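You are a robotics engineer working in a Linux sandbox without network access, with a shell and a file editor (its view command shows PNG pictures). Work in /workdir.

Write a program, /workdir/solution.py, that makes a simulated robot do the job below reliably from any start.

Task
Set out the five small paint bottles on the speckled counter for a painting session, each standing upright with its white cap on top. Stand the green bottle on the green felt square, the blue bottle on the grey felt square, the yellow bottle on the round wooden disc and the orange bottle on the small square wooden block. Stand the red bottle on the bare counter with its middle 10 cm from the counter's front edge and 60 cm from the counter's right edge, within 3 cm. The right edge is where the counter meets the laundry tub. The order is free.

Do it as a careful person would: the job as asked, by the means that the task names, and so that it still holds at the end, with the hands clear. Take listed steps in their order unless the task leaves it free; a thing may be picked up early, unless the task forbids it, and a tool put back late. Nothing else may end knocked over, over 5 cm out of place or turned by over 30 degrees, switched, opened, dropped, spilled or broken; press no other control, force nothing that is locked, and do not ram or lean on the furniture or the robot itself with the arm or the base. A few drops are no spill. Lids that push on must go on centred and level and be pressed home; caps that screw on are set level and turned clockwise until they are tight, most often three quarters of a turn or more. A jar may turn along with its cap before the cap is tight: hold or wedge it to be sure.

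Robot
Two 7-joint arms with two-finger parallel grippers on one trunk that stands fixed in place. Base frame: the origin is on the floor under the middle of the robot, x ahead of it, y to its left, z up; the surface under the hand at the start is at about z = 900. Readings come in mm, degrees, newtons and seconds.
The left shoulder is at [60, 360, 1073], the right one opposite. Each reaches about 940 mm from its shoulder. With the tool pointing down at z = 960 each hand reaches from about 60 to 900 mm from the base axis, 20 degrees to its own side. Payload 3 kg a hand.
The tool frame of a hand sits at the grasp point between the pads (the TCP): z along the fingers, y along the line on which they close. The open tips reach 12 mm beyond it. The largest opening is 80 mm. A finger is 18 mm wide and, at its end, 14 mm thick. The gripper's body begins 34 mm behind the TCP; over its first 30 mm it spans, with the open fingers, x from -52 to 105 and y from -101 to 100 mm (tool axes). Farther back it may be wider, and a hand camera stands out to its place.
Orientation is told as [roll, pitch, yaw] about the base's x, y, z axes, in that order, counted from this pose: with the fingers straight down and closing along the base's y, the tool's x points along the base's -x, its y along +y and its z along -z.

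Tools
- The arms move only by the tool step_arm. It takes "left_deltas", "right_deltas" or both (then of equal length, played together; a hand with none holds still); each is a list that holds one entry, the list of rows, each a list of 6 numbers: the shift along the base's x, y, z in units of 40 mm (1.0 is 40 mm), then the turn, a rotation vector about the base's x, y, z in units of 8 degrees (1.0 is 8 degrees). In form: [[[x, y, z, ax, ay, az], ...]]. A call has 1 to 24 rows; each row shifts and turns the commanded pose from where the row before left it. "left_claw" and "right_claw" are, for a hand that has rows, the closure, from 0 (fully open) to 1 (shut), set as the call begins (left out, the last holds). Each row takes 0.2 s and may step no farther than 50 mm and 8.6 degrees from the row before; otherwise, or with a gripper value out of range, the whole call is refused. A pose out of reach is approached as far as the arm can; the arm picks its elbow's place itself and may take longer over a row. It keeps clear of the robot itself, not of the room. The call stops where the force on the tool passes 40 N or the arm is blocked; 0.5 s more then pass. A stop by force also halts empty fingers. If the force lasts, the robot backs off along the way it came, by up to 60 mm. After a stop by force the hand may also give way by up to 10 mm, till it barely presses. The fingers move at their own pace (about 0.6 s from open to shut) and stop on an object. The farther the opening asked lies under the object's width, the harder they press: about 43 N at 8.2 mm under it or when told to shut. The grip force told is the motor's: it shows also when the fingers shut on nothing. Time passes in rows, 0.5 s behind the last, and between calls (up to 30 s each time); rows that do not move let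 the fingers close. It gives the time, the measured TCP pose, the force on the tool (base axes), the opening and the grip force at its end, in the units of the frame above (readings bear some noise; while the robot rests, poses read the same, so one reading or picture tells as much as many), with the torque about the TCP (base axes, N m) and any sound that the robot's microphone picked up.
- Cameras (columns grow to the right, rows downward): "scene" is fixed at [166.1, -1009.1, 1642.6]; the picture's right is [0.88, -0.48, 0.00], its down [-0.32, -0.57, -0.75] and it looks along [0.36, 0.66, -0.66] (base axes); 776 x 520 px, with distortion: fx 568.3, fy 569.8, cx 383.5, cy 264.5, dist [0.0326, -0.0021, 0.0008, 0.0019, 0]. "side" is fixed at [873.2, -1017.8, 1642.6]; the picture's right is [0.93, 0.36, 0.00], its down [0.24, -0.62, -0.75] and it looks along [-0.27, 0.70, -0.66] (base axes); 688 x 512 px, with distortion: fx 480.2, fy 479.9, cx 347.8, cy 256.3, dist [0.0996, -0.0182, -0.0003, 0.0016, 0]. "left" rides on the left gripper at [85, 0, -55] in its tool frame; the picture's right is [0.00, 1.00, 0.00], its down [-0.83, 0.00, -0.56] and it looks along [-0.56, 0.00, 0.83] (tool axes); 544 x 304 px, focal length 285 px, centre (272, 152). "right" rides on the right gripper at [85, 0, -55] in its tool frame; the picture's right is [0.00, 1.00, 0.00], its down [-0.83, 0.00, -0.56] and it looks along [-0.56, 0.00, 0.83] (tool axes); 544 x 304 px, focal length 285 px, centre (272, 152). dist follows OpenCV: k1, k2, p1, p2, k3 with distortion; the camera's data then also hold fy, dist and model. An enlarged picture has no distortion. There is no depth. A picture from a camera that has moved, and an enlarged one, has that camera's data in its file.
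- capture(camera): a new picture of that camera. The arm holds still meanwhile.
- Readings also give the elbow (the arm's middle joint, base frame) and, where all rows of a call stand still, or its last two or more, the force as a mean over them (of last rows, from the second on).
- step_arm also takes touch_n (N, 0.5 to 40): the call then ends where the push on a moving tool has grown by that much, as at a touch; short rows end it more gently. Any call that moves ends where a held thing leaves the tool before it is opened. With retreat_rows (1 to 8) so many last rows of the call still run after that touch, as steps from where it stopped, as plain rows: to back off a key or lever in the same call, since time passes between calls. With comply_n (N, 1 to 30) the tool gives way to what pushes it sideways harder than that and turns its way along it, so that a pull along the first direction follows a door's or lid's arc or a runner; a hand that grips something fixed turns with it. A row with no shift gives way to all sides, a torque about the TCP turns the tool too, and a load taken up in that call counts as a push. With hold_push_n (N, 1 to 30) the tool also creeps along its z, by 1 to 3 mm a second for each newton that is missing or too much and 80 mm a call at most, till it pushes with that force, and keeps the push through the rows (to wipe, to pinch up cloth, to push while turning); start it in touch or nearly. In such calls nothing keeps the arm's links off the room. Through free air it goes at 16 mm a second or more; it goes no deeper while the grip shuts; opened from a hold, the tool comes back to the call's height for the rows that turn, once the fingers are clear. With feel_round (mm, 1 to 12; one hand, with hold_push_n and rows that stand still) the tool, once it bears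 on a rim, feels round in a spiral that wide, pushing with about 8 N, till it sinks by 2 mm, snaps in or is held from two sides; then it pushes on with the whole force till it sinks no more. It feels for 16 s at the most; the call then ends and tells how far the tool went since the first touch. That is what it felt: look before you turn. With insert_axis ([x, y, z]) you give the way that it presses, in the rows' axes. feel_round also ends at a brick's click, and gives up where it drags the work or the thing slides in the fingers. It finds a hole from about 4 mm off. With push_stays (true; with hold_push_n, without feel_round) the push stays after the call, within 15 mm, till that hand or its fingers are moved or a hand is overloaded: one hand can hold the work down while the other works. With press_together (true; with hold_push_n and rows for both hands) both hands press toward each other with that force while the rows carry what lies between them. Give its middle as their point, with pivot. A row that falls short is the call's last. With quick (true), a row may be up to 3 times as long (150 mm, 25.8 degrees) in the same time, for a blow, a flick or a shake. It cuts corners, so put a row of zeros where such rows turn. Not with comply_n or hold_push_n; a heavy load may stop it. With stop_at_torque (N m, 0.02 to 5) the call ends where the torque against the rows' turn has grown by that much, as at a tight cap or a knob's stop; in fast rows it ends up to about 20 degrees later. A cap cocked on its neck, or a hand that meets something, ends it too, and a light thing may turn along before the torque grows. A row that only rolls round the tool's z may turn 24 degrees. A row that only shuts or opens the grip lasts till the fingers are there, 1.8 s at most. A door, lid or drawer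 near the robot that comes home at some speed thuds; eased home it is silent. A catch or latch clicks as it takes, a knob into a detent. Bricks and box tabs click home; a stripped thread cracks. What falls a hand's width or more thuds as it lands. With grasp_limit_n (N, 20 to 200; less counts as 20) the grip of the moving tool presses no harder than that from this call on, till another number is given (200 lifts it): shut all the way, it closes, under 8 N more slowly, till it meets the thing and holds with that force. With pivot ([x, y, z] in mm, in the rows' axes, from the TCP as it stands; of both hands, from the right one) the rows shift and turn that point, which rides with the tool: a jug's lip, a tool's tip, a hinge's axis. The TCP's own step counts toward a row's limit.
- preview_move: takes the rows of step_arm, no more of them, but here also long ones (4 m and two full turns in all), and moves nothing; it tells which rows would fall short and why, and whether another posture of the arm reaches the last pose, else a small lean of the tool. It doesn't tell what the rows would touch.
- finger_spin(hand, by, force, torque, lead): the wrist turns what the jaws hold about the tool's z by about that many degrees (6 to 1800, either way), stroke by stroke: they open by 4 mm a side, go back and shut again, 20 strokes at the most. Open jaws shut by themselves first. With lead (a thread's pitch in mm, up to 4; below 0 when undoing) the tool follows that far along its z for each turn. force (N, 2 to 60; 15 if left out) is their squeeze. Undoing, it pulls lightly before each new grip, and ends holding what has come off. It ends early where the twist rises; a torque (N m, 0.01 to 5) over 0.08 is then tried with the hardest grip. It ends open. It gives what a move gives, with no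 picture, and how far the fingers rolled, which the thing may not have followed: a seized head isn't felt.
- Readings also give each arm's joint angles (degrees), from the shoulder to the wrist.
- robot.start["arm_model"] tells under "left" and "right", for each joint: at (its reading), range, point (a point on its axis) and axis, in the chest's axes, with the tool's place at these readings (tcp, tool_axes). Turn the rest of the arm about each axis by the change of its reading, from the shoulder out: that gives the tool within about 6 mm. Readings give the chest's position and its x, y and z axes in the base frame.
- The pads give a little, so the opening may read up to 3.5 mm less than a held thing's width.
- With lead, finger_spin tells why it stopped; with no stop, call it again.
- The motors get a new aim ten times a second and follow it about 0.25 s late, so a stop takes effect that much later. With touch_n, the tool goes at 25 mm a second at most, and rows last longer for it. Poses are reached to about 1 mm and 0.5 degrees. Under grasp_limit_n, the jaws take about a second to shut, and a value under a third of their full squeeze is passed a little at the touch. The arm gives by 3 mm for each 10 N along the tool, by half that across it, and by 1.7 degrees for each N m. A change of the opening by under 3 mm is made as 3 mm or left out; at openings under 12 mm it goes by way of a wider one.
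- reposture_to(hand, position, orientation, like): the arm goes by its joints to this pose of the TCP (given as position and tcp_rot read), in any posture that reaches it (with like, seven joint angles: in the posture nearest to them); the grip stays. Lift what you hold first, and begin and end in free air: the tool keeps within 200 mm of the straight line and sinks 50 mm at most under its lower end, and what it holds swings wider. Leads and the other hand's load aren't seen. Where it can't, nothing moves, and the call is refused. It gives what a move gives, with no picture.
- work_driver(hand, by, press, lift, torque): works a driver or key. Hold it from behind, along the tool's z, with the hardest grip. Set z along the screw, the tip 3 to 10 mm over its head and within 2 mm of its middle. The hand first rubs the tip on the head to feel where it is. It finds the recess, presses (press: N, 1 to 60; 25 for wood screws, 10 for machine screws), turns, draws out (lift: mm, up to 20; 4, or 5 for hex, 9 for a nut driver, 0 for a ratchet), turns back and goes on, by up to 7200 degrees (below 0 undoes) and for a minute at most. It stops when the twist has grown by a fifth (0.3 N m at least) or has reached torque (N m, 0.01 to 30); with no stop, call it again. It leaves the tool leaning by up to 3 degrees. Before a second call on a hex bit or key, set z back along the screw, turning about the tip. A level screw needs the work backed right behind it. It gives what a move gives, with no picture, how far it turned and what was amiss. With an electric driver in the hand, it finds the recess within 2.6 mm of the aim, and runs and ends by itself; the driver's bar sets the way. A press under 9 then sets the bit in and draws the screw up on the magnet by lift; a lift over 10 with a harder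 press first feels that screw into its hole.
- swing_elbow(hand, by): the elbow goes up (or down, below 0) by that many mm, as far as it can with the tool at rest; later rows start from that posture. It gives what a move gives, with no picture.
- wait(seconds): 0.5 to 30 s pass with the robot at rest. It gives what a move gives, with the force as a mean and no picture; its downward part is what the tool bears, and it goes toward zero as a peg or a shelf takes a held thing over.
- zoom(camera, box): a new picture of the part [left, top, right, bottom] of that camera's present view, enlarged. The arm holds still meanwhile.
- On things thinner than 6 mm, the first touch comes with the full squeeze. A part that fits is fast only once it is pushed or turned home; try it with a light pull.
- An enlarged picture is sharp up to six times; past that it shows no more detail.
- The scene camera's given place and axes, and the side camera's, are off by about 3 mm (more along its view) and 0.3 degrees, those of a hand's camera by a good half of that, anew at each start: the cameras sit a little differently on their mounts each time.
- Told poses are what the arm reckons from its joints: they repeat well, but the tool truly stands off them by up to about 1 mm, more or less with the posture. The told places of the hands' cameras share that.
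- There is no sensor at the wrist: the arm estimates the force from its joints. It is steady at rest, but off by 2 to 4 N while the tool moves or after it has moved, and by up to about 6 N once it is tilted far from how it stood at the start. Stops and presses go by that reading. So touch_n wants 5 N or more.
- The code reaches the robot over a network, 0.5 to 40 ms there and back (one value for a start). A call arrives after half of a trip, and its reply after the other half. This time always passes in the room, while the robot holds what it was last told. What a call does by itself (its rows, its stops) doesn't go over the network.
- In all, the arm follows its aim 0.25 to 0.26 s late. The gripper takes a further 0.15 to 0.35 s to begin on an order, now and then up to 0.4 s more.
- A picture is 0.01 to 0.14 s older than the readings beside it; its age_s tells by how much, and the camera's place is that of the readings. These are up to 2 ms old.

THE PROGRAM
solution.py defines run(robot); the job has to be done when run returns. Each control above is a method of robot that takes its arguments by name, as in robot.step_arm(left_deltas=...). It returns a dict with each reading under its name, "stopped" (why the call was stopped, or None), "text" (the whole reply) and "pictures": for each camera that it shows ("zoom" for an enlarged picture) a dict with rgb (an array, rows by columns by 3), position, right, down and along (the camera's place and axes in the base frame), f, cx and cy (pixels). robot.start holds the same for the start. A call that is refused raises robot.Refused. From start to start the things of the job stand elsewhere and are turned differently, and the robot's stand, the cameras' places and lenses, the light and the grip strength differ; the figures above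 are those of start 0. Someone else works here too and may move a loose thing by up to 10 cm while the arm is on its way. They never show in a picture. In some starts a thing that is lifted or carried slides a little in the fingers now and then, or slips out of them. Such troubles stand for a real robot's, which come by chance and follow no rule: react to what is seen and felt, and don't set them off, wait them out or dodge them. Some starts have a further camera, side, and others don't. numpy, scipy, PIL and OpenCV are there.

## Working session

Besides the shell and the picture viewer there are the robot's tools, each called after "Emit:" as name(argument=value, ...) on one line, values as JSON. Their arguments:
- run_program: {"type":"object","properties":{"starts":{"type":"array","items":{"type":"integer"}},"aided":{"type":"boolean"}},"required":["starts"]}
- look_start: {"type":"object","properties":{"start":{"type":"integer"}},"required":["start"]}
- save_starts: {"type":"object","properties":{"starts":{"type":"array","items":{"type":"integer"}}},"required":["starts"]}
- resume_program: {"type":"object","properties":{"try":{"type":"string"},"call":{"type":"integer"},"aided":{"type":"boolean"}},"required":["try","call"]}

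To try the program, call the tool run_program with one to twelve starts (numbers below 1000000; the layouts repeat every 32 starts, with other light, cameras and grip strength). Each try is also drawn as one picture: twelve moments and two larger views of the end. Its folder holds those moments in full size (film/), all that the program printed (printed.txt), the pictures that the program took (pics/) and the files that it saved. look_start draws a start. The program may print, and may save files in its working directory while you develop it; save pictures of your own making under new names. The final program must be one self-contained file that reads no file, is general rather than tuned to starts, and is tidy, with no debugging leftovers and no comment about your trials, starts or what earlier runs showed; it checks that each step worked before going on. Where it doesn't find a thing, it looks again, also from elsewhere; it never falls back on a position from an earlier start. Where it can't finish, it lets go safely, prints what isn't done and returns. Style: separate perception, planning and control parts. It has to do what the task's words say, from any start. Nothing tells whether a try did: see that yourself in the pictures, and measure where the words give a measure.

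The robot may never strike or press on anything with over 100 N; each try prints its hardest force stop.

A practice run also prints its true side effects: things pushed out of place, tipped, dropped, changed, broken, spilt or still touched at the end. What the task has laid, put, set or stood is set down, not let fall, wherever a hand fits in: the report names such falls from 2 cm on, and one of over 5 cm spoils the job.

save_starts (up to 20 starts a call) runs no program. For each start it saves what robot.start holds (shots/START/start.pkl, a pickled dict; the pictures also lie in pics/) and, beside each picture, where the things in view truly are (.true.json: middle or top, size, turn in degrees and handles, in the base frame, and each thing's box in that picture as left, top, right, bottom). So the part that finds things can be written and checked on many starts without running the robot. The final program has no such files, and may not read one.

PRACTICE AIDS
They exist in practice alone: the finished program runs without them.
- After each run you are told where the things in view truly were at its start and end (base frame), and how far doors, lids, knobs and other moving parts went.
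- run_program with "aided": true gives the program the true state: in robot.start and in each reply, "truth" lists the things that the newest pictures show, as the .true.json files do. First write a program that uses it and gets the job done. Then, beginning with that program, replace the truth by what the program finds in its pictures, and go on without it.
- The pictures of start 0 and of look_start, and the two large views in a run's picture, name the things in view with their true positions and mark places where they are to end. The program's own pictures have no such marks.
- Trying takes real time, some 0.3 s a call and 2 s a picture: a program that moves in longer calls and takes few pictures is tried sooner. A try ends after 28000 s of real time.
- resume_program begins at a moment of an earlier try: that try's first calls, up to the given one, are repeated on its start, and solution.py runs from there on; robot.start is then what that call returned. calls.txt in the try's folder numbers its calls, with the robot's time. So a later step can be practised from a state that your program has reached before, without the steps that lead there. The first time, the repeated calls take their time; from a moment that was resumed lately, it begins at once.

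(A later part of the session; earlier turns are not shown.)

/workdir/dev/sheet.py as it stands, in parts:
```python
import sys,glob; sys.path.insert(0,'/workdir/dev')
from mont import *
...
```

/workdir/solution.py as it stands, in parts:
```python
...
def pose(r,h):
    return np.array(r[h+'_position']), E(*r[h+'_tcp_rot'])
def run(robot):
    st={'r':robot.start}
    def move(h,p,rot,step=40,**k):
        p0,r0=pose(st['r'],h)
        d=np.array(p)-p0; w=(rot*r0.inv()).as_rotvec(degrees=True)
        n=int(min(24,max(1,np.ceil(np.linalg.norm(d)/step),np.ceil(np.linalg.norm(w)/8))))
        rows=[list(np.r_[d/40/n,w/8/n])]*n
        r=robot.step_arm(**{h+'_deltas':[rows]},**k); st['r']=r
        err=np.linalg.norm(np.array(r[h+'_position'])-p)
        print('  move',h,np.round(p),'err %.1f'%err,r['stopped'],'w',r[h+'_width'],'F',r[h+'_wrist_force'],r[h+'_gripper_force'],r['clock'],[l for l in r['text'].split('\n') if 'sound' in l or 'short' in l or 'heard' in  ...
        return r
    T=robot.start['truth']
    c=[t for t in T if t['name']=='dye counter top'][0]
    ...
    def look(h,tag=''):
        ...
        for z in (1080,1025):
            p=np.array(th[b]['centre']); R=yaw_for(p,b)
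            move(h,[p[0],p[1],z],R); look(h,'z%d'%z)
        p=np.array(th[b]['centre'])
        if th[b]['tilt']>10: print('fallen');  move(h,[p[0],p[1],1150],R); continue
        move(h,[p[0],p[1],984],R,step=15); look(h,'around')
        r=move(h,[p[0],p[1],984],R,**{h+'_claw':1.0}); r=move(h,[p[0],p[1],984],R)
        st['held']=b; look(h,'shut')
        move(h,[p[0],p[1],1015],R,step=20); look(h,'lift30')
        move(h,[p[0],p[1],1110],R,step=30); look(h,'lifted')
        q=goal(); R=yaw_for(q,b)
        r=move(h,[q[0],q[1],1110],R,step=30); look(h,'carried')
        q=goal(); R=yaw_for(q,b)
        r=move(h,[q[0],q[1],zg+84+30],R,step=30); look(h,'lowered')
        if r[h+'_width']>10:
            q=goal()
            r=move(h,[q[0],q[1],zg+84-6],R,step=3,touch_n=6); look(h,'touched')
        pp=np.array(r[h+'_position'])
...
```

```bash
cd /workdir; python3 - <<'E'
import re
s=open('solution.py').read()
s=s.replace("def run(robot):\n","def run(robot):\n    LOG=open('log.txt','w')\n    def print(*a): LOG.write(' '.join(map(str,a))+'\\n'); LOG.flush()\n")
s=s.replace("984]","973]").replace("zg+84","zg+73").replace("p[1],1015]","p[1],1005]")
s=s.replace("r=move(h,[q[0],q[1],zg+73+30]","r=move(h,[q[0],q[1],zg+73+35]").replace("zg+73-6],R,step=3","zg+73-6],R,step=3")
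s=s.replace("move(h,[p[0],p[1],1110],R,step=30); look(h,'lifted')","move(h,[p[0],p[1],1110],R,step=30); look(h,'lifted'); robot.zoom(camera=h,box=[130,100,414,304])")
open('solution.py','w').write(s)
E
cat > dev/geo.py <<'E'
import numpy as np, json, cv2
def load(f):
    c=json.load(open(f[:-4]+'.json')); c={k:(np.array(v) if isinstance(v,list) else v) for k,v in c.items()}
    c['rgb']=cv2.imread(f)[...,::-1].copy(); return c
def proj(c,P):
    d=np.asarray(P,float)-c['position']; x=d@c['right']/(d@c['along']); y=d@c['down']/(d@c['along'])
    if 'dist' in c:
        k1,k2,p1,p2,k3=c['dist']; r=x*x+y*y; g=1+k1*r+k2*r*r+k3*r**3
        x,y=x*g+2*p1*x*y+p2*(r+2*x*x),y*g+p1*(r+2*y*y)+2*p2*x*y
    return np.stack([c['cx']+c['f']*x,c['cy']+c.get('fy',c['f'])*y],-1)
E
python3 - <<'E'
import sys; sys.path.insert(0,'/workdir/dev')
from geo import *
outs=[]
for f,p in [('008_zoom',(580,-250)),('005_zoom',(580,-250)),('005_zoom',(611,14))]:
    c=load('/workdir/runs/004_start0/pics/'+f+'.png')
    d=np.array(p)-c['position'][:2]; d/=np.linalg.norm(d); n=np.array([-d[1],d[0]])
    s,z=np.meshgrid(np.arange(-25,25,1/7),np.arange(1010,888,-1/7))
    P=np.stack([p[0]+s*n[0],p[1]+s*n[1],z],-1); uv=proj(c,P).astype(np.float32)
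    im=cv2.remap(c['rgb'],uv[...,0]-.5,uv[...,1]-.5,cv2.INTER_CUBIC)[...,::-1].copy()
    for zz in range(900,1001,10):
        y=int((1010-zz)*7); cv2.line(im,(0,y),(55,y),(0,0,0)); cv2.putText(im,str(zz-900),(0,y),0,.4,(0,0,255))
    for x in(-16.5,-12.5,12.5,16.5): cv2.line(im,(int((x+25)*7),0),(int((x+25)*7),854),(255,0,0))
    outs.append(im)
cv2.imwrite('/workdir/dev/s.png',np.hstack(outs))
E
```

```text
(no output)
```

View /workdir/dev/s.png

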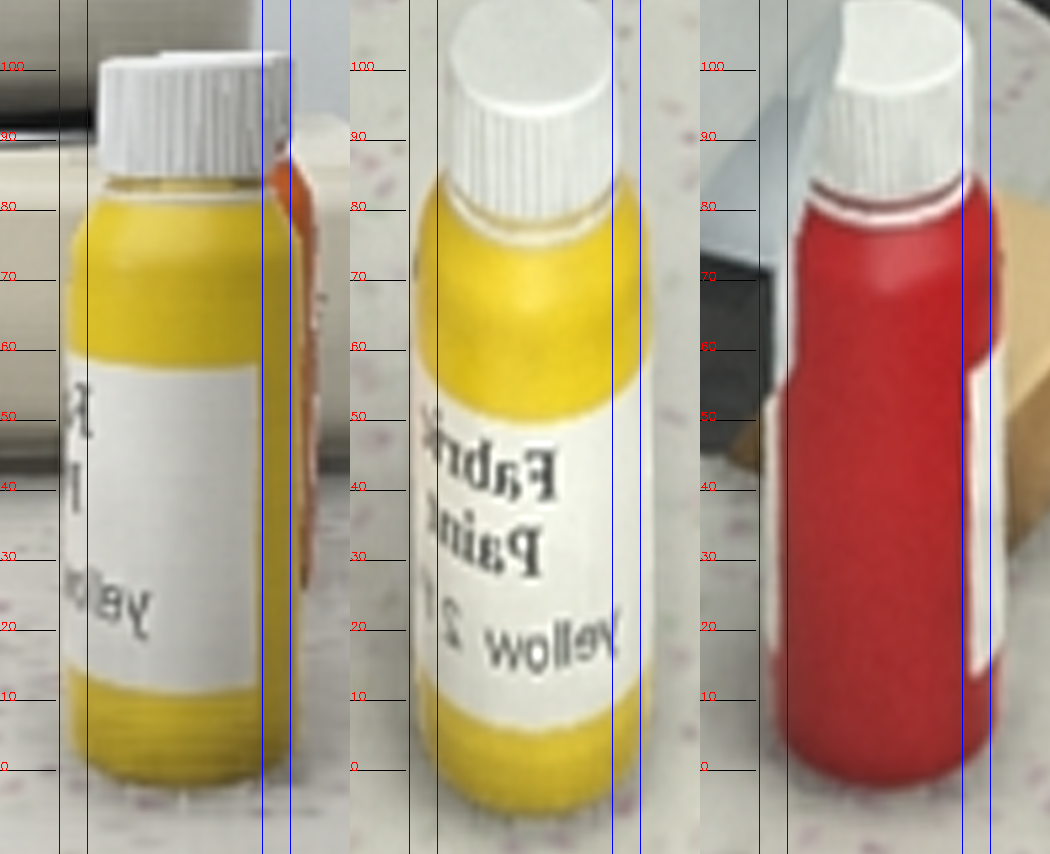

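Emit:
run_program(starts=[2,4,6,7,8,9,10,11,12,13,14,15], aided=true)

```text
start 2: the program ran to its end; ended at 113 s after 133 calls; force stops 0; side effects: none; picture: runs/006_start2/film.png
truly, at the start (base frame, mm): paint bottle middle [548.0, 235.0, 949.0], turned 156.0 degrees; felt patch middle [680.0, 320.0, 903.0], turned 0.0 degrees; paint bottle middle [670.0, 230.0, 949.0], turned 0.0 degrees; felt patch middle [555.0, 326.0, 903.0], turned -61.0 degrees; paint bottle middle [548.0, -160.0, 949.0], turned 169.0 degrees; wooden blank middle [533.0, -298.0, 904.0], turned 50.0 degrees; paint bottle middle [620.0, -190.0, 949.0], turned 0.0 degrees; printing block middle [688.0, -74.0, 912.0], turned 1.0 degrees; paint bottle middle [590.0, 54.0, 949.0], turned 52.0 degrees; dye counter top top [600.0, -110.0, 900.0], turned -90.0 degrees; magnifier light middle [562.0, 456.0, 969.0], turned -90.0 degrees; batik wax pot dial middle [752.0, 290.0, 932.0], turned to 0.0 degrees (shut 0.0, open 140.0); spare battery middle [680.0, 440.0, 925.0], turned 0.0 degrees; hot plate dial middle [657.0, -320.0, 939.0], turned to 0.0 degrees (shut 0.0, open 160.0); magnifier light switch middle [562.0, 462.0, 920.0], turned to -10.0 degrees (shut -10.0, open 10.0); dye pot middle [810.0, -270.0, 1035.0], turned -90.0 degrees
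truly, at the end (base frame, mm): paint bottle middle [680.0, 320.0, 955.0], turned 66.0 degrees; felt patch middle [680.0, 320.0, 903.0], turned 0.0 degrees; paint bottle middle [556.0, 327.0, 955.0], turned 90.0 degrees; felt patch middle [555.0, 326.0, 903.0], turned -61.0 degrees; paint bottle middle [533.0, -298.0, 957.0], turned 139.0 degrees; wooden blank middle [533.0, -298.0, 904.0], turned 50.0 degrees; paint bottle middle [687.0, -75.0, 973.0], turned 15.0 degrees; printing block middle [688.0, -74.0, 912.0], turned 1.0 degrees; paint bottle middle [580.0, -131.0, 949.0], turned 37.0 degrees; dye counter top top [600.0, -110.0, 900.0], turned -90.0 degrees; ultrasonic cleaner start key middle [754.0, 10.0, 942.0], slid to -0.0 (shut 0.0, open 3.0); ultrasonic cleaner lid middle [839.0, 60.0, 999.0], turned to -0.0 degrees (shut 0.0, open 95.0); dye pot middle [810.0, -270.0, 1035.0], turned -90.0 degrees; ultrasonic cleaner middle [827.0, 60.0, 948.0], turned -90.0 degrees; hot plate middle [802.0, -270.0, 941.0], turned -90.0 degrees; hot plate dial middle [657.0, -320.0, 939.0], turned to 0.0 degrees (shut 0.0, open 160.0)
truly, parts that move: batik wax pot dial turns from 0 (shut) to 140 (open) degrees: 0 at the start, 0 to 0 on the way, 0 at the end; hot plate dial turns from 0 (shut) to 160 (open) degrees: 0 at the start, 0 to 0 on the way, 0 at the end; magnifier light switch turns from -10 (shut) to 10 (open) degrees: -10 at the start, -10 to -10 on the way, -10 at the end; ultrasonic cleaner start key slides from 0 (shut) to 3 (open) mm: -0 at the start, -0 to -0 on the way, -0 at the end; ultrasonic cleaner lid turns from 0 (shut) to 95 (open) degrees: -0 at the start, -0 to -0 on the way, -0 at the end; dye tools drawer slides from 0 (shut) to 328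 (open) mm: 0 at the start, 0 to 0 on the way, 0 at the end

start 4: the program crashed; ended at 59 s after 73 calls; force stops 0; side effects: paint tipped; paint is still touched; picture: runs/006_start4/film.png
truly, at the start (base frame, mm): paint bottle middle [509.0, -249.0, 949.0], turned -82.0 degrees; felt patch middle [648.0, -279.0, 903.0], turned 87.0 degrees; paint bottle middle [580.0, -345.0, 949.0], turned 49.0 degrees; felt patch middle [442.0, -327.0, 903.0], turned 170.0 degrees; paint bottle middle [229.0, -542.0, 949.0], turned 174.0 degrees; wooden blank middle [170.0, -665.0, 904.0], turned -45.0 degrees; paint bottle middle [269.0, -608.0, 949.0], turned -45.0 degrees; printing block middle [356.0, -552.0, 912.0], turned -71.0 degrees; paint bottle middle [389.0, -431.0, 949.0], turned -45.0 degrees; dye counter top top [311.0, -537.0, 900.0], turned -135.0 degrees; magnifier light middle [684.0, -111.0, 969.0], turned -135.0 degrees; magnifier light switch middle [688.0, -106.0, 920.0], turned to -10.0 degrees (shut -10.0, open 10.0); ultrasonic cleaner start key middle [505.0, -561.0, 942.0], slid to -0.0 (shut 0.0, open 3.0); ultrasonic cleaner lid middle [601.0, -586.0, 999.0], turned to -0.0 degrees (shut 0.0, open 95.0); spare battery middle [757.0, -205.0, 925.0], turned -45.0 degrees; ultrasonic cleaner middle [592.0, -578.0, 948.0], turned -135.0 degrees
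truly, at the end (base frame, mm): paint bottle middle [482.0, -317.0, 922.0], turned -21.0 degrees; felt patch middle [648.0, -279.0, 903.0], turned 87.0 degrees; paint bottle middle [443.0, -328.0, 955.0], turned 110.0 degrees; felt patch middle [442.0, -328.0, 903.0], turned 170.0 degrees; paint bottle middle [169.0, -666.0, 957.0], turned -140.0 degrees; wooden blank middle [170.0, -665.0, 904.0], turned -45.0 degrees; paint bottle middle [269.0, -608.0, 949.0], turned -45.0 degrees; printing block middle [356.0, -552.0, 912.0], turned -71.0 degrees; paint bottle middle [389.0, -431.0, 949.0], turned -45.0 degrees; dye counter top top [311.0, -537.0, 900.0], turned -135.0 degrees; ultrasonic cleaner start key middle [505.0, -561.0, 942.0], slid to -0.0 (shut 0.0, open 3.0); batik wax pot dial middle [702.0, -362.0, 932.0], turned to 0.0 degrees (shut 0.0, open 140.0); ultrasonic cleaner middle [592.0, -578.0, 948.0], turned -135.0 degrees; ultrasonic cleaner lid middle [601.0, -586.0, 999.0], turned to -0.0 degrees (shut 0.0, open 95.0); magnifier light middle [684.0, -111.0, 969.0], turned -135.0 degrees; batik wax pot middle [760.0, -421.0, 955.0], turned -135.0 degrees
truly, parts that move: magnifier light switch turns from -10 (shut) to 10 (open) degrees: -10 at the start, -10 to -10 on the way, -10 at the end; ultrasonic cleaner start key slides from 0 (shut) to 3 (open) mm: -0 at the start, -0 to -0 on the way, -0 at the end; ultrasonic cleaner lid turns from 0 (shut) to 95 (open) degrees: -0 at the start, -0 to -0 on the way, -0 at the end; hot plate dial turns from 0 (shut) to 160 (open) degrees: 0 at the start, 0 to 0 on the way, 0 at the end; batik wax pot dial turns from 0 (shut) to 140 (open) degrees: 0 at the start, 0 to 0 on the way, 0 at the end
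Traceback (most recent call last):
  File "solution.py", line 79, in run
    r=move(h,[q[0],q[1],zg+73-6],R,step=3,touch_n=6); look(h,'touched')
                                                      ~~~~^^^^^^^^^^^^^
  File "solution.py", line 36, in look
    elif np.linalg.norm(d)>2: print('   MOVED',tag,k,d,seen[i].get('tilt'),'t',r['clock'],'hand dist',np.round(np.array(st['r'][h+'_position'])-th[k]['centre']))
                                                                               ~^^^^^^^^^
KeyError: 'clock'

start 6: the program ran to its end; ended at 108 s after 133 calls; force stops 0; side effects: none; picture: runs/006_start6/film.png
truly, at the start (base frame, mm): paint bottle middle [534.0, 291.0, 949.0], turned 47.0 degrees; felt patch middle [603.0, 200.0, 903.0], turned -86.0 degrees; paint bottle middle [674.0, 291.0, 949.0], turned -128.0 degrees; felt patch middle [586.0, 379.0, 903.0], turned -179.0 degrees; paint bottle middle [539.0, -162.0, 949.0], turned -169.0 degrees; wooden blank middle [590.0, -250.0, 904.0], turned 0.0 degrees; paint bottle middle [622.0, -155.0, 949.0], turned -42.0 degrees; printing block middle [689.0, -4.0, 912.0], turned 16.0 degrees; paint bottle middle [578.0, 92.0, 949.0], turned 131.0 degrees; dye counter top top [600.0, -60.0, 900.0], turned -90.0 degrees; hot plate dial middle [657.0, -270.0, 939.0], turned to 0.0 degrees (shut 0.0, open 160.0); dye pot middle [810.0, -220.0, 1035.0], turned -90.0 degrees; dye jug middle [570.0, -420.0, 972.0], turned -90.0 degrees; magnifier light middle [562.0, 506.0, 969.0], turned -90.0 degrees; magnifier light switch middle [562.0, 512.0, 920.0], turned to -10.0 degrees (shut -10.0, open 10.0); hot plate middle [802.0, -220.0, 941.0], turned -90.0 degrees
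truly, at the end (base frame, mm): paint bottle middle [603.0, 201.0, 955.0], turned 47.0 degrees; felt patch middle [603.0, 200.0, 903.0], turned -86.0 degrees; paint bottle middle [587.0, 380.0, 955.0], turned -38.0 degrees; felt patch middle [586.0, 379.0, 903.0], turned -179.0 degrees; paint bottle middle [590.0, -249.0, 957.0], turned -124.0 degrees; wooden blank middle [590.0, -250.0, 904.0], turned 0.0 degrees; paint bottle middle [689.0, -4.0, 973.0], turned -42.0 degrees; printing block middle [689.0, -4.0, 912.0], turned 17.0 degrees; paint bottle middle [579.0, -80.0, 949.0], turned 131.0 degrees; dye counter top top [600.0, -60.0, 900.0], turned -90.0 degrees; ultrasonic cleaner start key middle [754.0, 60.0, 942.0], slid to -0.0 (shut 0.0, open 3.0); ultrasonic cleaner lid middle [839.0, 110.0, 999.0], turned to -0.0 degrees (shut 0.0, open 95.0); dye pot middle [810.0, -220.0, 1035.0], turned -90.0 degrees; ultrasonic cleaner middle [827.0, 110.0, 948.0], turned -90.0 degrees; hot plate middle [802.0, -220.0, 941.0], turned -90.0 degrees; hot plate dial middle [657.0, -270.0, 939.0], turned to 0.0 degrees (shut 0.0, open 160.0)
truly, parts that move: hot plate dial turns from 0 (shut) to 160 (open) degrees: 0 at the start, 0 to 0 on the way, 0 at the end; magnifier light switch turns from -10 (shut) to 10 (open) degrees: -10 at the start, -10 to -10 on the way, -10 at the end; ultrasonic cleaner start key slides from 0 (shut) to 3 (open) mm: -0 at the start, -0 to -0 on the way, -0 at the end; dye tools drawer slides from 0 (shut) to 328 (open) mm: 0 at the start, 0 to 0 on the way, 0 at the end; wool wash bottle pump slides from 0 (shut) to 16 (open) mm: -0 at the start, -0 to -0 on the way, -0 at the end; batik wax pot dial turns from 0 (shut) to 140 (open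) degrees: 0 at the start, 0 to 0 on the way, 0 at the end; ultrasonic cleaner lid turns from 0 (shut) to 95 (open) degrees: -0 at the start, -0 to -0 on the way, -0 at the end

start 7: the program ran to its end; ended at 111 s after 133 calls; force stops 0; side effects: none; picture: runs/006_start7/film.png
truly, at the start (base frame, mm): paint bottle middle [530.0, 220.0, 949.0], turned 0.0 degrees; felt patch middle [671.0, 321.0, 903.0], turned 26.0 degrees; paint bottle middle [670.0, 230.0, 949.0], turned 0.0 degrees; felt patch middle [550.0, 320.0, 903.0], turned 0.0 degrees; paint bottle middle [530.0, -171.0, 949.0], turned 170.0 degrees; wooden blank middle [565.0, -308.0, 904.0], turned 113.0 degrees; paint bottle middle [615.0, -179.0, 949.0], turned 157.0 degrees; printing block middle [651.0, -56.0, 912.0], turned -79.0 degrees; paint bottle middle [597.0, 85.0, 949.0], turned -174.0 degrees; dye counter top top [600.0, -110.0, 900.0], turned -90.0 degrees; dye pot middle [810.0, -270.0, 1035.0], turned -90.0 degrees; hot plate dial middle [657.0, -320.0, 939.0], turned to 0.0 degrees (shut 0.0, open 160.0); ultrasonic cleaner start key middle [754.0, 10.0, 942.0], slid to -0.0 (shut 0.0, open 3.0); hot plate middle [802.0, -270.0, 941.0], turned -90.0 degrees; magnifier light middle [562.0, 456.0, 969.0], turned -90.0 degrees; magnifier light switch middle [562.0, 462.0, 920.0], turned to -10.0 degrees (shut -10.0, open 10.0)
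truly, at the end (base frame, mm): paint bottle middle [670.0, 321.0, 955.0], turned 90.0 degrees; felt patch middle [671.0, 321.0, 903.0], turned 26.0 degrees; paint bottle middle [550.0, 320.0, 955.0], turned 90.0 degrees; felt patch middle [550.0, 320.0, 903.0], turned 0.0 degrees; paint bottle middle [566.0, -308.0, 957.0], turned 110.0 degrees; wooden blank middle [565.0, -308.0, 904.0], turned 113.0 degrees; paint bottle middle [651.0, -56.0, 973.0], turned 171.0 degrees; printing block middle [651.0, -56.0, 912.0], turned -79.0 degrees; paint bottle middle [581.0, -130.0, 949.0], turned 171.0 degrees; dye counter top top [600.0, -110.0, 900.0], turned -90.0 degrees; ultrasonic cleaner start key middle [754.0, 10.0, 942.0], slid to -0.0 (shut 0.0, open 3.0); ultrasonic cleaner lid middle [839.0, 60.0, 999.0], turned to -0.0 degrees (shut 0.0, open 95.0); dye pot middle [810.0, -270.0, 1035.0], turned -90.0 degrees; ultrasonic cleaner middle [827.0, 60.0, 948.0], turned -90.0 degrees; hot plate middle [802.0, -270.0, 941.0], turned -90.0 degrees; hot plate dial middle [657.0, -320.0, 939.0], turned to 0.0 degrees (shut 0.0, open 160.0)
truly, parts that move: hot plate dial turns from 0 (shut) to 160 (open) degrees: 0 at the start, 0 to 0 on the way, 0 at the end; ultrasonic cleaner start key slides from 0 (shut) to 3 (open) mm: -0 at the start, -0 to -0 on the way, -0 at the end; magnifier light switch turns from -10 (shut) to 10 (open) degrees: -10 at the start, -10 to -10 on the way, -10 at the end; dye tools drawer slides from 0 (shut) to 328 (open) mm: 0 at the start, 0 to 0 on the way, 0 at the end; batik wax pot dial turns from 0 (shut) to 140 (open) degrees: 0 at the start, 0 to 0 on the way, 0 at the end; ultrasonic cleaner lid turns from 0 (shut) to 95 (open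) degrees: -0 at the start, -0 to -0 on the way, -0 at the end

start 8: the program ran to its end; ended at 106 s after 131 calls; force stops 0; side effects: none; picture: runs/006_start8/film.png
truly, at the start (base frame, mm): paint bottle middle [561.0, 233.0, 949.0], turned 156.0 degrees; felt patch middle [692.0, 340.0, 903.0], turned -56.0 degrees; paint bottle middle [675.0, 250.0, 949.0], turned 105.0 degrees; felt patch middle [550.0, 320.0, 903.0], turned 0.0 degrees; paint bottle middle [541.0, -200.0, 949.0], turned -150.0 degrees; wooden blank middle [609.0, -313.0, 904.0], turned 0.0 degrees; paint bottle middle [634.0, -171.0, 949.0], turned 32.0 degrees; printing block middle [508.0, 17.0, 912.0], turned 98.0 degrees; paint bottle middle [597.0, 39.0, 949.0], turned -6.0 degrees; dye counter top top [600.0, -110.0, 900.0], turned -90.0 degrees; hot plate dial middle [657.0, -320.0, 939.0], turned to 0.0 degrees (shut 0.0, open 160.0); dye pot middle [810.0, -270.0, 1035.0], turned -90.0 degrees; dye jug middle [570.0, -470.0, 972.0], turned -90.0 degrees; magnifier light middle [562.0, 456.0, 969.0], turned -90.0 degrees; magnifier light switch middle [562.0, 462.0, 920.0], turned to -10.0 degrees (shut -10.0, open 10.0); hot plate middle [802.0, -270.0, 941.0], turned -90.0 degrees
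truly, at the end (base frame, mm): paint bottle middle [691.0, 339.0, 955.0], turned 156.0 degrees; felt patch middle [692.0, 340.0, 903.0], turned -56.0 degrees; paint bottle middle [676.0, 249.0, 949.0], turned 100.0 degrees; felt patch middle [550.0, 320.0, 903.0], turned 0.0 degrees; paint bottle middle [609.0, -313.0, 957.0], turned -120.0 degrees; wooden blank middle [609.0, -313.0, 904.0], turned -1.0 degrees; paint bottle middle [508.0, 18.0, 973.0], turned 32.0 degrees; printing block middle [508.0, 17.0, 912.0], turned 98.0 degrees; paint bottle middle [580.0, -129.0, 949.0], turned -7.0 degrees; dye counter top top [600.0, -110.0, 900.0], turned -90.0 degrees; ultrasonic cleaner start key middle [754.0, 10.0, 942.0], slid to -0.0 (shut 0.0, open 3.0); ultrasonic cleaner lid middle [839.0, 60.0, 999.0], turned to -0.0 degrees (shut 0.0, open 95.0); magnifier light switch middle [562.0, 462.0, 920.0], turned to -10.0 degrees (shut -10.0, open 10.0); magnifier light middle [562.0, 456.0, 969.0], turned -90.0 degrees; ultrasonic cleaner middle [827.0, 60.0, 948.0], turned -90.0 degrees; brass cleaner jug middle [620.0, 660.0, 972.0], turned -90.0 degrees
truly, parts that move: hot plate dial turns from 0 (shut) to 160 (open) degrees: 0 at the start, 0 to 0 on the way, 0 at the end; magnifier light switch turns from -10 (shut) to 10 (open) degrees: -10 at the start, -10 to -10 on the way, -10 at the end; ultrasonic cleaner start key slides from 0 (shut) to 3 (open) mm: -0 at the start, -0 to -0 on the way, -0 at the end; batik wax pot dial turns from 0 (shut) to 140 (open) degrees: 0 at the start, 0 to 0 on the way, 0 at the end; ultrasonic cleaner lid turns from 0 (shut) to 95 (open) degrees: -0 at the start, -0 to -0 on the way, -0 at the end

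start 9: the program ran to its end; ended at 107 s after 133 calls; force stops 0; side effects: none; picture: runs/006_start9/film.png
truly, at the start (base frame, mm): paint bottle middle [538.0, 205.0, 949.0], turned 86.0 degrees; felt patch middle [703.0, 358.0, 903.0], turned -72.0 degrees; paint bottle middle [670.0, 230.0, 949.0], turned 0.0 degrees; felt patch middle [566.0, 323.0, 903.0], turned 33.0 degrees; paint bottle middle [545.0, -182.0, 949.0], turned 54.0 degrees; wooden blank middle [525.0, -307.0, 904.0], turned -24.0 degrees; paint bottle middle [634.0, -176.0, 949.0], turned 112.0 degrees; printing block middle [526.0, 116.0, 912.0], turned 154.0 degrees; paint bottle middle [589.0, 33.0, 949.0], turned 21.0 degrees; dye counter top top [600.0, -110.0, 900.0], turned -90.0 degrees; magnifier light middle [562.0, 456.0, 969.0], turned -90.0 degrees; magnifier light switch middle [562.0, 462.0, 920.0], turned to -10.0 degrees (shut -10.0, open 10.0); spare battery middle [680.0, 440.0, 925.0], turned 0.0 degrees; batik wax pot dial middle [752.0, 290.0, 932.0], turned to 0.0 degrees (shut 0.0, open 140.0); flat battery middle [680.0, 480.0, 925.0], turned 0.0 degrees; hot plate dial middle [657.0, -320.0, 939.0], turned to 0.0 degrees (shut 0.0, open 160.0)
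truly, at the end (base frame, mm): paint bottle middle [703.0, 359.0, 955.0], turned 11.0 degrees; felt patch middle [703.0, 358.0, 903.0], turned -72.0 degrees; paint bottle middle [567.0, 323.0, 955.0], turned 90.0 degrees; felt patch middle [566.0, 323.0, 903.0], turned 33.0 degrees; paint bottle middle [525.0, -307.0, 957.0], turned 10.0 degrees; wooden blank middle [525.0, -307.0, 904.0], turned -24.0 degrees; paint bottle middle [526.0, 117.0, 973.0], turned 112.0 degrees; printing block middle [526.0, 116.0, 912.0], turned 154.0 degrees; paint bottle middle [580.0, -130.0, 949.0], turned 20.0 degrees; dye counter top top [600.0, -110.0, 900.0], turned -90.0 degrees; ultrasonic cleaner start key middle [754.0, 10.0, 942.0], slid to -0.0 (shut 0.0, open 3.0); ultrasonic cleaner lid middle [839.0, 60.0, 999.0], turned to -0.0 degrees (shut 0.0, open 95.0); batik wax pot dial middle [752.0, 290.0, 932.0], turned to 0.0 degrees (shut 0.0, open 140.0); magnifier light switch middle [562.0, 462.0, 920.0], turned to -10.0 degrees (shut -10.0, open 10.0); magnifier light middle [562.0, 456.0, 969.0], turned -90.0 degrees; ultrasonic cleaner middle [827.0, 60.0, 948.0], turned -90.0 degrees
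truly, parts that move: magnifier light switch turns from -10 (shut) to 10 (open) degrees: -10 at the start, -10 to -10 on the way, -10 at the end; batik wax pot dial turns from 0 (shut) to 140 (open) degrees: 0 at the start, 0 to 0 on the way, 0 at the end; hot plate dial turns from 0 (shut) to 160 (open) degrees: 0 at the start, 0 to 0 on the way, 0 at the end; ultrasonic cleaner start key slides from 0 (shut) to 3 (open) mm: -0 at the start, -0 to -0 on the way, -0 at the end; ultrasonic cleaner lid turns from 0 (shut) to 95 (open) degrees: -0 at the start, -0 to -0 on the way, -0 at the end

start 10: the program ran to its end; ended at 111 s after 133 calls; force stops 0; side effects: none; picture: runs/006_start10/film.png
truly, at the start (base frame, mm): paint bottle middle [550.0, 222.0, 949.0], turned -49.0 degrees; felt patch middle [649.0, 347.0, 903.0], turned 175.0 degrees; paint bottle middle [661.0, 221.0, 949.0], turned -155.0 degrees; felt patch middle [540.0, 319.0, 903.0], turned -16.0 degrees; paint bottle middle [562.0, -214.0, 949.0], turned -93.0 degrees; wooden blank middle [581.0, -305.0, 904.0], turned -91.0 degrees; paint bottle middle [620.0, -190.0, 949.0], turned 0.0 degrees; printing block middle [668.0, -33.0, 912.0], turned 85.0 degrees; paint bottle middle [597.0, 64.0, 949.0], turned -117.0 degrees; dye counter top top [600.0, -110.0, 900.0], turned -90.0 degrees; batik wax pot dial middle [752.0, 290.0, 932.0], turned to 0.0 degrees (shut 0.0, open 140.0); magnifier light middle [562.0, 456.0, 969.0], turned -90.0 degrees; spare battery middle [680.0, 440.0, 925.0], turned 0.0 degrees; magnifier light switch middle [562.0, 462.0, 920.0], turned to -10.0 degrees (shut -10.0, open 10.0); hot plate dial middle [657.0, -320.0, 939.0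], turned to 0.0 degrees (shut 0.0, open 160.0); flat battery middle [680.0, 480.0, 925.0], turned 0.0 degrees
truly, at the end (base frame, mm): paint bottle middle [649.0, 347.0, 955.0], turned 41.0 degrees; felt patch middle [649.0, 347.0, 903.0], turned 175.0 degrees; paint bottle middle [541.0, 320.0, 955.0], turned -80.0 degrees; felt patch middle [540.0, 319.0, 903.0], turned -16.0 degrees; paint bottle middle [581.0, -305.0, 957.0], turned -153.0 degrees; wooden blank middle [581.0, -305.0, 904.0], turned -91.0 degrees; paint bottle middle [667.0, -33.0, 973.0], turned 15.0 degrees; printing block middle [668.0, -33.0, 912.0], turned 85.0 degrees; paint bottle middle [580.0, -130.0, 949.0], turned -132.0 degrees; dye counter top top [600.0, -110.0, 900.0], turned -90.0 degrees; ultrasonic cleaner start key middle [754.0, 10.0, 942.0], slid to -0.0 (shut 0.0, open 3.0); ultrasonic cleaner lid middle [839.0, 60.0, 999.0], turned to -0.0 degrees (shut 0.0, open 95.0); ultrasonic cleaner middle [827.0, 60.0, 948.0], turned -90.0 degrees; dye pot middle [810.0, -270.0, 1035.0], turned -90.0 degrees; hot plate middle [802.0, -270.0, 941.0], turned -90.0 degrees; hot plate dial middle [657.0, -320.0, 939.0], turned to 0.0 degrees (shut 0.0, open 160.0)
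truly, parts that move: batik wax pot dial turns from 0 (shut) to 140 (open) degrees: 0 at the start, 0 to 0 on the way, 0 at the end; magnifier light switch turns from -10 (shut) to 10 (open) degrees: -10 at the start, -10 to -10 on the way, -10 at the end; hot plate dial turns from 0 (shut) to 160 (open) degrees: 0 at the start, 0 to 0 on the way, 0 at the end; ultrasonic cleaner start key slides from 0 (shut) to 3 (open) mm: -0 at the start, -0 to -0 on the way, -0 at the end; dye tools drawer slides from 0 (shut) to 328 (open) mm: 0 at the start, 0 to 0 on the way, 0 at the end; ultrasonic cleaner lid turns from 0 (shut) to 95 (open) degrees: -0 at the start, -0 to -0 on the way, -0 at the end

start 11: the program ran to its end; ended at 103 s after 131 calls; force stops 0; side effects: none; picture: runs/006_start11/film.png
truly, at the start (base frame, mm): paint bottle middle [587.0, 235.0, 949.0], turned 156.0 degrees; felt patch middle [697.0, 346.0, 903.0], turned -94.0 degrees; paint bottle middle [715.0, 217.0, 949.0], turned 123.0 degrees; felt patch middle [576.0, 332.0, 903.0], turned -9.0 degrees; paint bottle middle [571.0, -173.0, 949.0], turned 38.0 degrees; wooden blank middle [621.0, -312.0, 904.0], turned -124.0 degrees; paint bottle middle [664.0, -160.0, 949.0], turned -107.0 degrees; printing block middle [718.0, 62.0, 912.0], turned -109.0 degrees; paint bottle middle [630.0, 56.0, 949.0], turned -114.0 degrees; dye counter top top [650.0, -110.0, 900.0], turned -90.0 degrees; hot plate dial middle [707.0, -320.0, 939.0], turned to 0.0 degrees (shut 0.0, open 160.0); dye pot middle [860.0, -270.0, 1035.0], turned -90.0 degrees; magnifier light middle [612.0, 456.0, 969.0], turned -90.0 degrees; ultrasonic cleaner start key middle [804.0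, 10.0, 942.0], slid to -0.0 (shut 0.0, open 3.0); magnifier light switch middle [612.0, 462.0, 920.0], turned to -10.0 degrees (shut -10.0, open 10.0); spare battery middle [730.0, 440.0, 925.0], turned 0.0 degrees
truly, at the end (base frame, mm): paint bottle middle [696.0, 346.0, 955.0], turned -116.0 degrees; felt patch middle [697.0, 346.0, 903.0], turned -94.0 degrees; paint bottle middle [677.0, 249.0, 949.0], turned 139.0 degrees; felt patch middle [576.0, 332.0, 903.0], turned -9.0 degrees; paint bottle middle [621.0, -312.0, 957.0], turned -22.0 degrees; wooden blank middle [621.0, -312.0, 904.0], turned -124.0 degrees; paint bottle middle [720.0, 62.0, 973.0], turned -92.0 degrees; printing block middle [718.0, 62.0, 912.0], turned -109.0 degrees; paint bottle middle [631.0, -130.0, 949.0], turned -129.0 degrees; dye counter top top [650.0, -110.0, 900.0], turned -90.0 degrees; ultrasonic cleaner start key middle [804.0, 10.0, 942.0], slid to -0.0 (shut 0.0, open 3.0); ultrasonic cleaner lid middle [889.0, 60.0, 999.0], turned to -0.0 degrees (shut 0.0, open 95.0); ultrasonic cleaner middle [877.0, 60.0, 948.0], turned -90.0 degrees; batik wax pot dial middle [802.0, 290.0, 932.0], turned to 0.0 degrees (shut 0.0, open 140.0); batik wax pot middle [885.0, 290.0, 955.0], turned -90.0 degrees; dye pot middle [860.0, -270.0, 1035.0], turned -90.0 degrees
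truly, parts that move: hot plate dial turns from 0 (shut) to 160 (open) degrees: 0 at the start, 0 to 0 on the way, 0 at the end; ultrasonic cleaner start key slides from 0 (shut) to 3 (open) mm: -0 at the start, -0 to -0 on the way, -0 at the end; magnifier light switch turns from -10 (shut) to 10 (open) degrees: -10 at the start, -10 to -10 on the way, -10 at the end; ultrasonic cleaner lid turns from 0 (shut) to 95 (open) degrees: -0 at the start, -0 to -0 on the way, -0 at the end; dye tools drawer slides from 0 (shut) to 328 (open) mm: 0 at the start, 0 to 0 on the way, 0 at the end; batik wax pot dial turns from 0 (shut) to 140 (open) degrees: 0 at the start, 0 to 0 on the way, 0 at the end

start 12: the program ran to its end; ended at 112 s after 133 calls; force stops 0; side effects: none; picture: runs/006_start12/film.png
truly, at the start (base frame, mm): paint bottle middle [530.0, 270.0, 949.0], turned 0.0 degrees; felt patch middle [681.0, 414.0, 903.0], turned 78.0 degrees; paint bottle middle [670.0, 280.0, 949.0], turned 0.0 degrees; felt patch middle [539.0, 349.0, 903.0], turned 80.0 degrees; paint bottle middle [544.0, -120.0, 949.0], turned -98.0 degrees; wooden blank middle [524.0, -275.0, 904.0], turned 178.0 degrees; paint bottle middle [613.0, -132.0, 949.0], turned 79.0 degrees; printing block middle [673.0, -24.0, 912.0], turned 143.0 degrees; paint bottle middle [563.0, 154.0, 949.0], turned 170.0 degrees; dye counter top top [600.0, -60.0, 900.0], turned -90.0 degrees; dye pot middle [810.0, -220.0, 1035.0], turned -90.0 degrees; hot plate dial middle [657.0, -270.0, 939.0], turned to 0.0 degrees (shut 0.0, open 160.0); batik wax pot dial middle [752.0, 340.0, 932.0], turned to 0.0 degrees (shut 0.0, open 140.0); magnifier light middle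 [562.0, 506.0, 969.0], turned -90.0 degrees; dye jug middle [570.0, -420.0, 972.0], turned -90.0 degrees; spare battery middle [680.0, 490.0, 925.0], turned 0.0 degrees
truly, at the end (base frame, mm): paint bottle middle [680.0, 413.0, 955.0], turned 0.0 degrees; felt patch middle [681.0, 414.0, 903.0], turned 78.0 degrees; paint bottle middle [538.0, 349.0, 955.0], turned 60.0 degrees; felt patch middle [539.0, 349.0, 903.0], turned 80.0 degrees; paint bottle middle [524.0, -274.0, 957.0], turned -143.0 degrees; wooden blank middle [524.0, -275.0, 904.0], turned 178.0 degrees; paint bottle middle [673.0, -24.0, 973.0], turned 96.0 degrees; printing block middle [673.0, -24.0, 912.0], turned 143.0 degrees; paint bottle middle [580.0, -80.0, 949.0], turned 156.0 degrees; dye counter top top [600.0, -60.0, 900.0], turned -90.0 degrees; ultrasonic cleaner start key middle [754.0, 60.0, 942.0], slid to -0.0 (shut 0.0, open 3.0); ultrasonic cleaner lid middle [839.0, 110.0, 999.0], turned to -0.0 degrees (shut 0.0, open 95.0); dye pot middle [810.0, -220.0, 1035.0], turned -90.0 degrees; ultrasonic cleaner middle [827.0, 110.0, 948.0], turned -90.0 degrees; hot plate middle [802.0, -220.0, 941.0], turned -90.0 degrees; hot plate dial middle [657.0, -270.0, 939.0], turned to 0.0 degrees (shut 0.0, open 160.0)
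truly, parts that move: hot plate dial turns from 0 (shut) to 160 (open) degrees: 0 at the start, 0 to 0 on the way, 0 at the end; batik wax pot dial turns from 0 (shut) to 140 (open) degrees: 0 at the start, 0 to 0 on the way, 0 at the end; magnifier light switch turns from -10 (shut) to 10 (open) degrees: -10 at the start, -10 to -10 on the way, -10 at the end; ultrasonic cleaner start key slides from 0 (shut) to 3 (open) mm: -0 at the start, -0 to -0 on the way, -0 at the end; ultrasonic cleaner lid turns from 0 (shut) to 95 (open) degrees: -0 at the start, -0 to -0 on the way, -0 at the end; dye tools drawer slides from 0 (shut) to 328 (open) mm: 0 at the start, 0 to 0 on the way, 0 at the end; wool wash bottle pump slides from 0 (shut) to 16 (open) mm: -0 at the start, -0 to -0 on the way, -0 at the end

start 13: the program ran to its end; ended at 111 s after 133 calls; force stops 0; side effects: none; picture: runs/006_start13/film.png
truly, at the start (base frame, mm): paint bottle middle [556.0, 240.0, 949.0], turned -92.0 degrees; felt patch middle [693.0, 369.0, 903.0], turned -91.0 degrees; paint bottle middle [663.0, 232.0, 949.0], turned 172.0 degrees; felt patch middle [539.0, 331.0, 903.0], turned -160.0 degrees; paint bottle middle [539.0, -189.0, 949.0], turned -38.0 degrees; wooden blank middle [566.0, -313.0, 904.0], turned 46.0 degrees; paint bottle middle [619.0, -215.0, 949.0], turned 23.0 degrees; printing block middle [500.0, 75.0, 912.0], turned 93.0 degrees; paint bottle middle [587.0, 91.0, 949.0], turned 163.0 degrees; dye counter top top [600.0, -110.0, 900.0], turned -90.0 degrees; dye pot middle [810.0, -270.0, 1035.0], turned -90.0 degrees; hot plate dial middle [657.0, -320.0, 939.0], turned to 0.0 degrees (shut 0.0, open 160.0);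 magnifier light middle [562.0, 456.0, 969.0], turned -90.0 degrees; magnifier light switch middle [562.0, 462.0, 920.0], turned to -10.0 degrees (shut -10.0, open 10.0); spare battery middle [680.0, 440.0, 925.0], turned 0.0 degrees; dye jug middle [570.0, -470.0, 972.0], turned -90.0 degrees
truly, at the end (base frame, mm): paint bottle middle [692.0, 368.0, 955.0], turned -168.0 degrees; felt patch middle [693.0, 369.0, 903.0], turned -91.0 degrees; paint bottle middle [539.0, 330.0, 955.0], turned -114.0 degrees; felt patch middle [539.0, 331.0, 903.0], turned -161.0 degrees; paint bottle middle [566.0, -313.0, 957.0], turned -98.0 degrees; wooden blank middle [566.0, -313.0, 904.0], turned 46.0 degrees; paint bottle middle [501.0, 75.0, 973.0], turned 22.0 degrees; printing block middle [500.0, 75.0, 912.0], turned 93.0 degrees; paint bottle middle [581.0, -130.0, 949.0], turned 163.0 degrees; dye counter top top [600.0, -110.0, 900.0], turned -90.0 degrees; ultrasonic cleaner start key middle [754.0, 10.0, 942.0], slid to -0.0 (shut 0.0, open 3.0); ultrasonic cleaner lid middle [839.0, 60.0, 999.0], turned to -0.0 degrees (shut 0.0, open 95.0); magnifier light switch middle [562.0, 462.0, 920.0], turned to -10.0 degrees (shut -10.0, open 10.0); magnifier light middle [562.0, 456.0, 969.0], turned -90.0 degrees; ultrasonic cleaner middle [827.0, 60.0, 948.0], turned -90.0 degrees; batik wax pot dial middle [752.0, 290.0, 932.0], turned to 0.0 degrees (shut 0.0, open 140.0)
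truly, parts that move: hot plate dial turns from 0 (shut) to 160 (open) degrees: 0 at the start, 0 to 0 on the way, 0 at the end; magnifier light switch turns from -10 (shut) to 10 (open) degrees: -10 at the start, -10 to -10 on the way, -10 at the end; ultrasonic cleaner start key slides from 0 (shut) to 3 (open) mm: -0 at the start, -0 to -0 on the way, -0 at the end; dye tools drawer slides from 0 (shut) to 328 (open) mm: 0 at the start, 0 to 0 on the way, 0 at the end; batik wax pot dial turns from 0 (shut) to 140 (open) degrees: 0 at the start, 0 to 0 on the way, 0 at the end; ultrasonic cleaner lid turns from 0 (shut) to 95 (open) degrees: -0 at the start, -0 to -0 on the way, -0 at the end

start 14: the program ran to its end; ended at 106 s after 131 calls; force stops 0; side effects: none; picture: runs/006_start14/film.png
truly, at the start (base frame, mm): paint bottle middle [495.0, -254.0, 949.0], turned -45.0 degrees; felt patch middle [666.0, -264.0, 903.0], turned 6.0 degrees; paint bottle middle [599.0, -323.0, 949.0], turned 40.0 degrees; felt patch middle [580.0, -198.0, 903.0], turned -45.0 degrees; paint bottle middle [212.0, -561.0, 949.0], turned 100.0 degrees; wooden blank middle [177.0, -679.0, 904.0], turned -29.0 degrees; paint bottle middle [246.0, -620.0, 949.0], turned -176.0 degrees; printing block middle [291.0, -453.0, 912.0], turned -130.0 degrees; paint bottle middle [396.0, -420.0, 949.0], turned 147.0 degrees; dye counter top top [311.0, -537.0, 900.0], turned -135.0 degrees; ultrasonic cleaner start key middle [505.0, -561.0, 942.0], slid to -0.0 (shut 0.0, open 3.0); ultrasonic cleaner lid middle [601.0, -586.0, 999.0], turned to -0.0 degrees (shut 0.0, open 95.0); magnifier light middle [685.0, -111.0, 969.0], turned -135.0 degrees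; magnifier light switch middle [688.0, -105.0, 920.0], turned to -10.0 degrees (shut -10.0, open 10.0); ultrasonic cleaner middle [592.0, -578.0, 948.0], turned -135.0 degrees; dye pot middle [347.0, -799.0, 1035.0], turned -135.0 degrees
truly, at the end (base frame, mm): paint bottle middle [667.0, -263.0, 955.0], turned 45.0 degrees; felt patch middle [666.0, -264.0, 903.0], turned 6.0 degrees; paint bottle middle [580.0, -198.0, 955.0], turned 127.0 degrees; felt patch middle [580.0, -198.0, 903.0], turned -45.0 degrees; paint bottle middle [177.0, -678.0, 957.0], turned 130.0 degrees; wooden blank middle [177.0, -679.0, 904.0], turned -29.0 degrees; paint bottle middle [290.0, -453.0, 973.0], turned -179.0 degrees; printing block middle [291.0, -453.0, 912.0], turned -130.0 degrees; paint bottle middle [284.0, -537.0, 949.0], turned 147.0 degrees; dye counter top top [311.0, -537.0, 900.0], turned -135.0 degrees; ultrasonic cleaner start key middle [505.0, -561.0, 942.0], slid to -0.0 (shut 0.0, open 3.0); hot plate dial middle [203.0, -726.0, 939.0], turned to 0.0 degrees (shut 0.0, open 160.0); ultrasonic cleaner lid middle [601.0, -586.0, 999.0], turned to -0.0 degrees (shut 0.0, open 95.0); dye pot middle [347.0, -799.0, 1035.0], turned -135.0 degrees; tape cassette middle [452.0, 467.0, 868.0], turned -45.0 degrees; ultrasonic cleaner middle [592.0, -578.0, 948.0], turned -135.0 degrees
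truly, parts that move: ultrasonic cleaner start key slides from 0 (shut) to 3 (open) mm: -0 at the start, -0 to -0 on the way, -0 at the end; ultrasonic cleaner lid turns from 0 (shut) to 95 (open) degrees: -0 at the start, -0 to -0 on the way, -0 at the end; magnifier light switch turns from -10 (shut) to 10 (open) degrees: -10 at the start, -10 to -10 on the way, -10 at the end; hot plate dial turns from 0 (shut) to 160 (open) degrees: 0 at the start, 0 to 0 on the way, 0 at the end; dye tools drawer slides from 0 (shut) to 328 (open) mm: 0 at the start, 0 to 0 on the way, 0 at the end; wool wash bottle pump slides from 0 (shut) to 16 (open) mm: -0 at the start, -0 to -0 on the way, -0 at the end; batik wax pot dial turns from 0 (shut) to 140 (open) degrees: 0 at the start, 0 to 0 on the way, 0 at the end

start 15: the program ran to its end; ended at 111 s after 133 calls; force stops 0; side effects: none; picture: runs/006_start15/film.png
truly, at the start (base frame, mm): paint bottle middle [550.0, 219.0, 949.0], turned 122.0 degrees; felt patch middle [690.0, 366.0, 903.0], turned 79.0 degrees; paint bottle middle [652.0, 214.0, 949.0], turned -49.0 degrees; felt patch middle [550.0, 320.0, 903.0], turned 0.0 degrees; paint bottle middle [554.0, -225.0, 949.0], turned -19.0 degrees; wooden blank middle [603.0, -317.0, 904.0], turned -140.0 degrees; paint bottle middle [612.0, -204.0, 949.0], turned 2.0 degrees; printing block middle [576.0, 146.0, 912.0], turned -135.0 degrees; paint bottle middle [580.0, 20.0, 949.0], turned 0.0 degrees; dye counter top top [600.0, -110.0, 900.0], turned -90.0 degrees; dye pot middle [810.0, -270.0, 1035.0], turned -90.0 degrees; hot plate dial middle [657.0, -320.0, 939.0], turned to 0.0 degrees (shut 0.0, open 160.0); dye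 jug middle [570.0, -470.0, 972.0], turned -90.0 degrees; hot plate middle [802.0, -270.0, 941.0], turned -90.0 degrees; magnifier light middle [562.0, 456.0, 969.0], turned -90.0 degrees; magnifier light switch middle [562.0, 462.0, 920.0], turned to -10.0 degrees (shut -10.0, open 10.0)
truly, at the end (base frame, mm): paint bottle middle [690.0, 366.0, 955.0], turned 47.0 degrees; felt patch middle [690.0, 366.0, 903.0], turned 79.0 degrees; paint bottle middle [551.0, 320.0, 955.0], turned 41.0 degrees; felt patch middle [550.0, 320.0, 903.0], turned 0.0 degrees; paint bottle middle [603.0, -317.0, 957.0], turned -94.0 degrees; wooden blank middle [603.0, -317.0, 904.0], turned -140.0 degrees; paint bottle middle [576.0, 146.0, 973.0], turned 18.0 degrees; printing block middle [576.0, 146.0, 912.0], turned -135.0 degrees; paint bottle middle [579.0, -129.0, 949.0], turned -15.0 degrees; dye counter top top [600.0, -110.0, 900.0], turned -90.0 degrees; ultrasonic cleaner start key middle [754.0, 10.0, 942.0], slid to -0.0 (shut 0.0, open 3.0); batik wax pot dial middle [752.0, 290.0, 932.0], turned to 0.0 degrees (shut 0.0, open 140.0); ultrasonic cleaner lid middle [839.0, 60.0, 999.0], turned to -0.0 degrees (shut 0.0, open 95.0); ultrasonic cleaner middle [827.0, 60.0, 948.0], turned -90.0 degrees; batik wax pot middle [835.0, 290.0, 955.0], turned -90.0 degrees; magnifier light switch middle [562.0, 462.0, 920.0], turned to -10.0 degrees (shut -10.0, open 10.0)
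truly, parts that move: hot plate dial turns from 0 (shut) to 160 (open) degrees: 0 at the start, 0 to 0 on the way, 0 at the end; magnifier light switch turns from -10 (shut) to 10 (open) degrees: -10 at the start, -10 to -10 on the way, -10 at the end; ultrasonic cleaner start key slides from 0 (shut) to 3 (open) mm: -0 at the start, -0 to -0 on the way, -0 at the end; dye tools drawer slides from 0 (shut) to 328 (open) mm: 0 at the start, 0 to 0 on the way, 0 at the end; batik wax pot dial turns from 0 (shut) to 140 (open) degrees: 0 at the start, 0 to 0 on the way, 0 at the end; ultrasonic cleaner lid turns from 0 (shut) to 95 (open) degrees: -0 at the start, -0 to -0 on the way, -0 at the end
```

```bash
cd /workdir; cat > dev/summ.py <<'E'
import sys,re,glob
for d in sys.argv[1:]:
    cur=None;out=[]
    for l in open(d+'/log.txt'):
        if l.startswith('=='): cur=l.split()[1]; z0=None
        m=re.match(r'\s+HELD (\w+) \w+ \[(.*)\] tilt (\S+)',l)
        if m and m[1]!='after':
            v=[float(x) for x in m[2].split()]
            if z0 is None: z0=v[2]; t0=0
            if abs(v[2]-z0)>3 or abs(float(m[3])-t0)>2: out.append(f'{cur} {m[1]} {v} t{m[3]}'); z0=v[2]; t0=float(m[3])
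        if 'MOVED' in l or 'fallen' in l: out.append(l.strip())
        if 'move' in l and 'stopped' in l and 'as was asked' not in l: out.append(l.strip()[:330])
    print(d, '\n    '.join(['']+out))
E
python3 dev/summ.py runs/006_start*
```

```text
runs/006_start10 
runs/006_start11 
    green carried [0.4, -0.4, -27.9] t0
    move left [ 576.  332. 1110.] err 102.1 stopped in row 5 (left hand): the held thing left the tool; the commanded pose is now the measured one w 0.0 F [2.1, -0.7, 0.0] 32.2 56.3 ['heard: thud']
    blue carried [19.3, -18.0, -160.6] t3
    blue lowered [101.1, -82.8, -64.9] t0
runs/006_start12 
    red lowered [1.2, 0.0, -27.7] t0
runs/006_start13 
runs/006_start14 
    blue carried [0.2, -0.6, -29.1] t0
    orange carried [-1.0, 0.4, -27.0] t0
runs/006_start15 
runs/006_start2 
    orange lift30 [-0.1, -0.1, -31.9] t0
runs/006_start4 
    move right [ 509. -249. 1110.] err 0.6 stopped in row 4 (right hand): the held thing left the tool; the commanded pose is now the measured one w 20.6 F [-0.4, 1.1, -0.3] 0.1 35.8 ['heard: thud']
    green lifted [-38.4, -64.8, -188.4] t90
    green lowered [-176.2, -35.1, -91.7] t90
runs/006_start6 
runs/006_start7 
runs/006_start8 
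    move left [ 675.  250. 1110.] err 9.6 stopped in row 4 (left hand): the held thing left the tool; the commanded pose is now the measured one w 0.0 F [-1.6, 1.0, -1.7] 15.6 55.0 []
    blue lifted [-0.5, -1.2, -151.4] t1
    blue carried [127.4, -71.1, -160.5] t0
    blue lowered [125.6, -70.2, -64.7] t0
    red touched [-0.3, 0.7, -27.1] t0
runs/006_start9 
```

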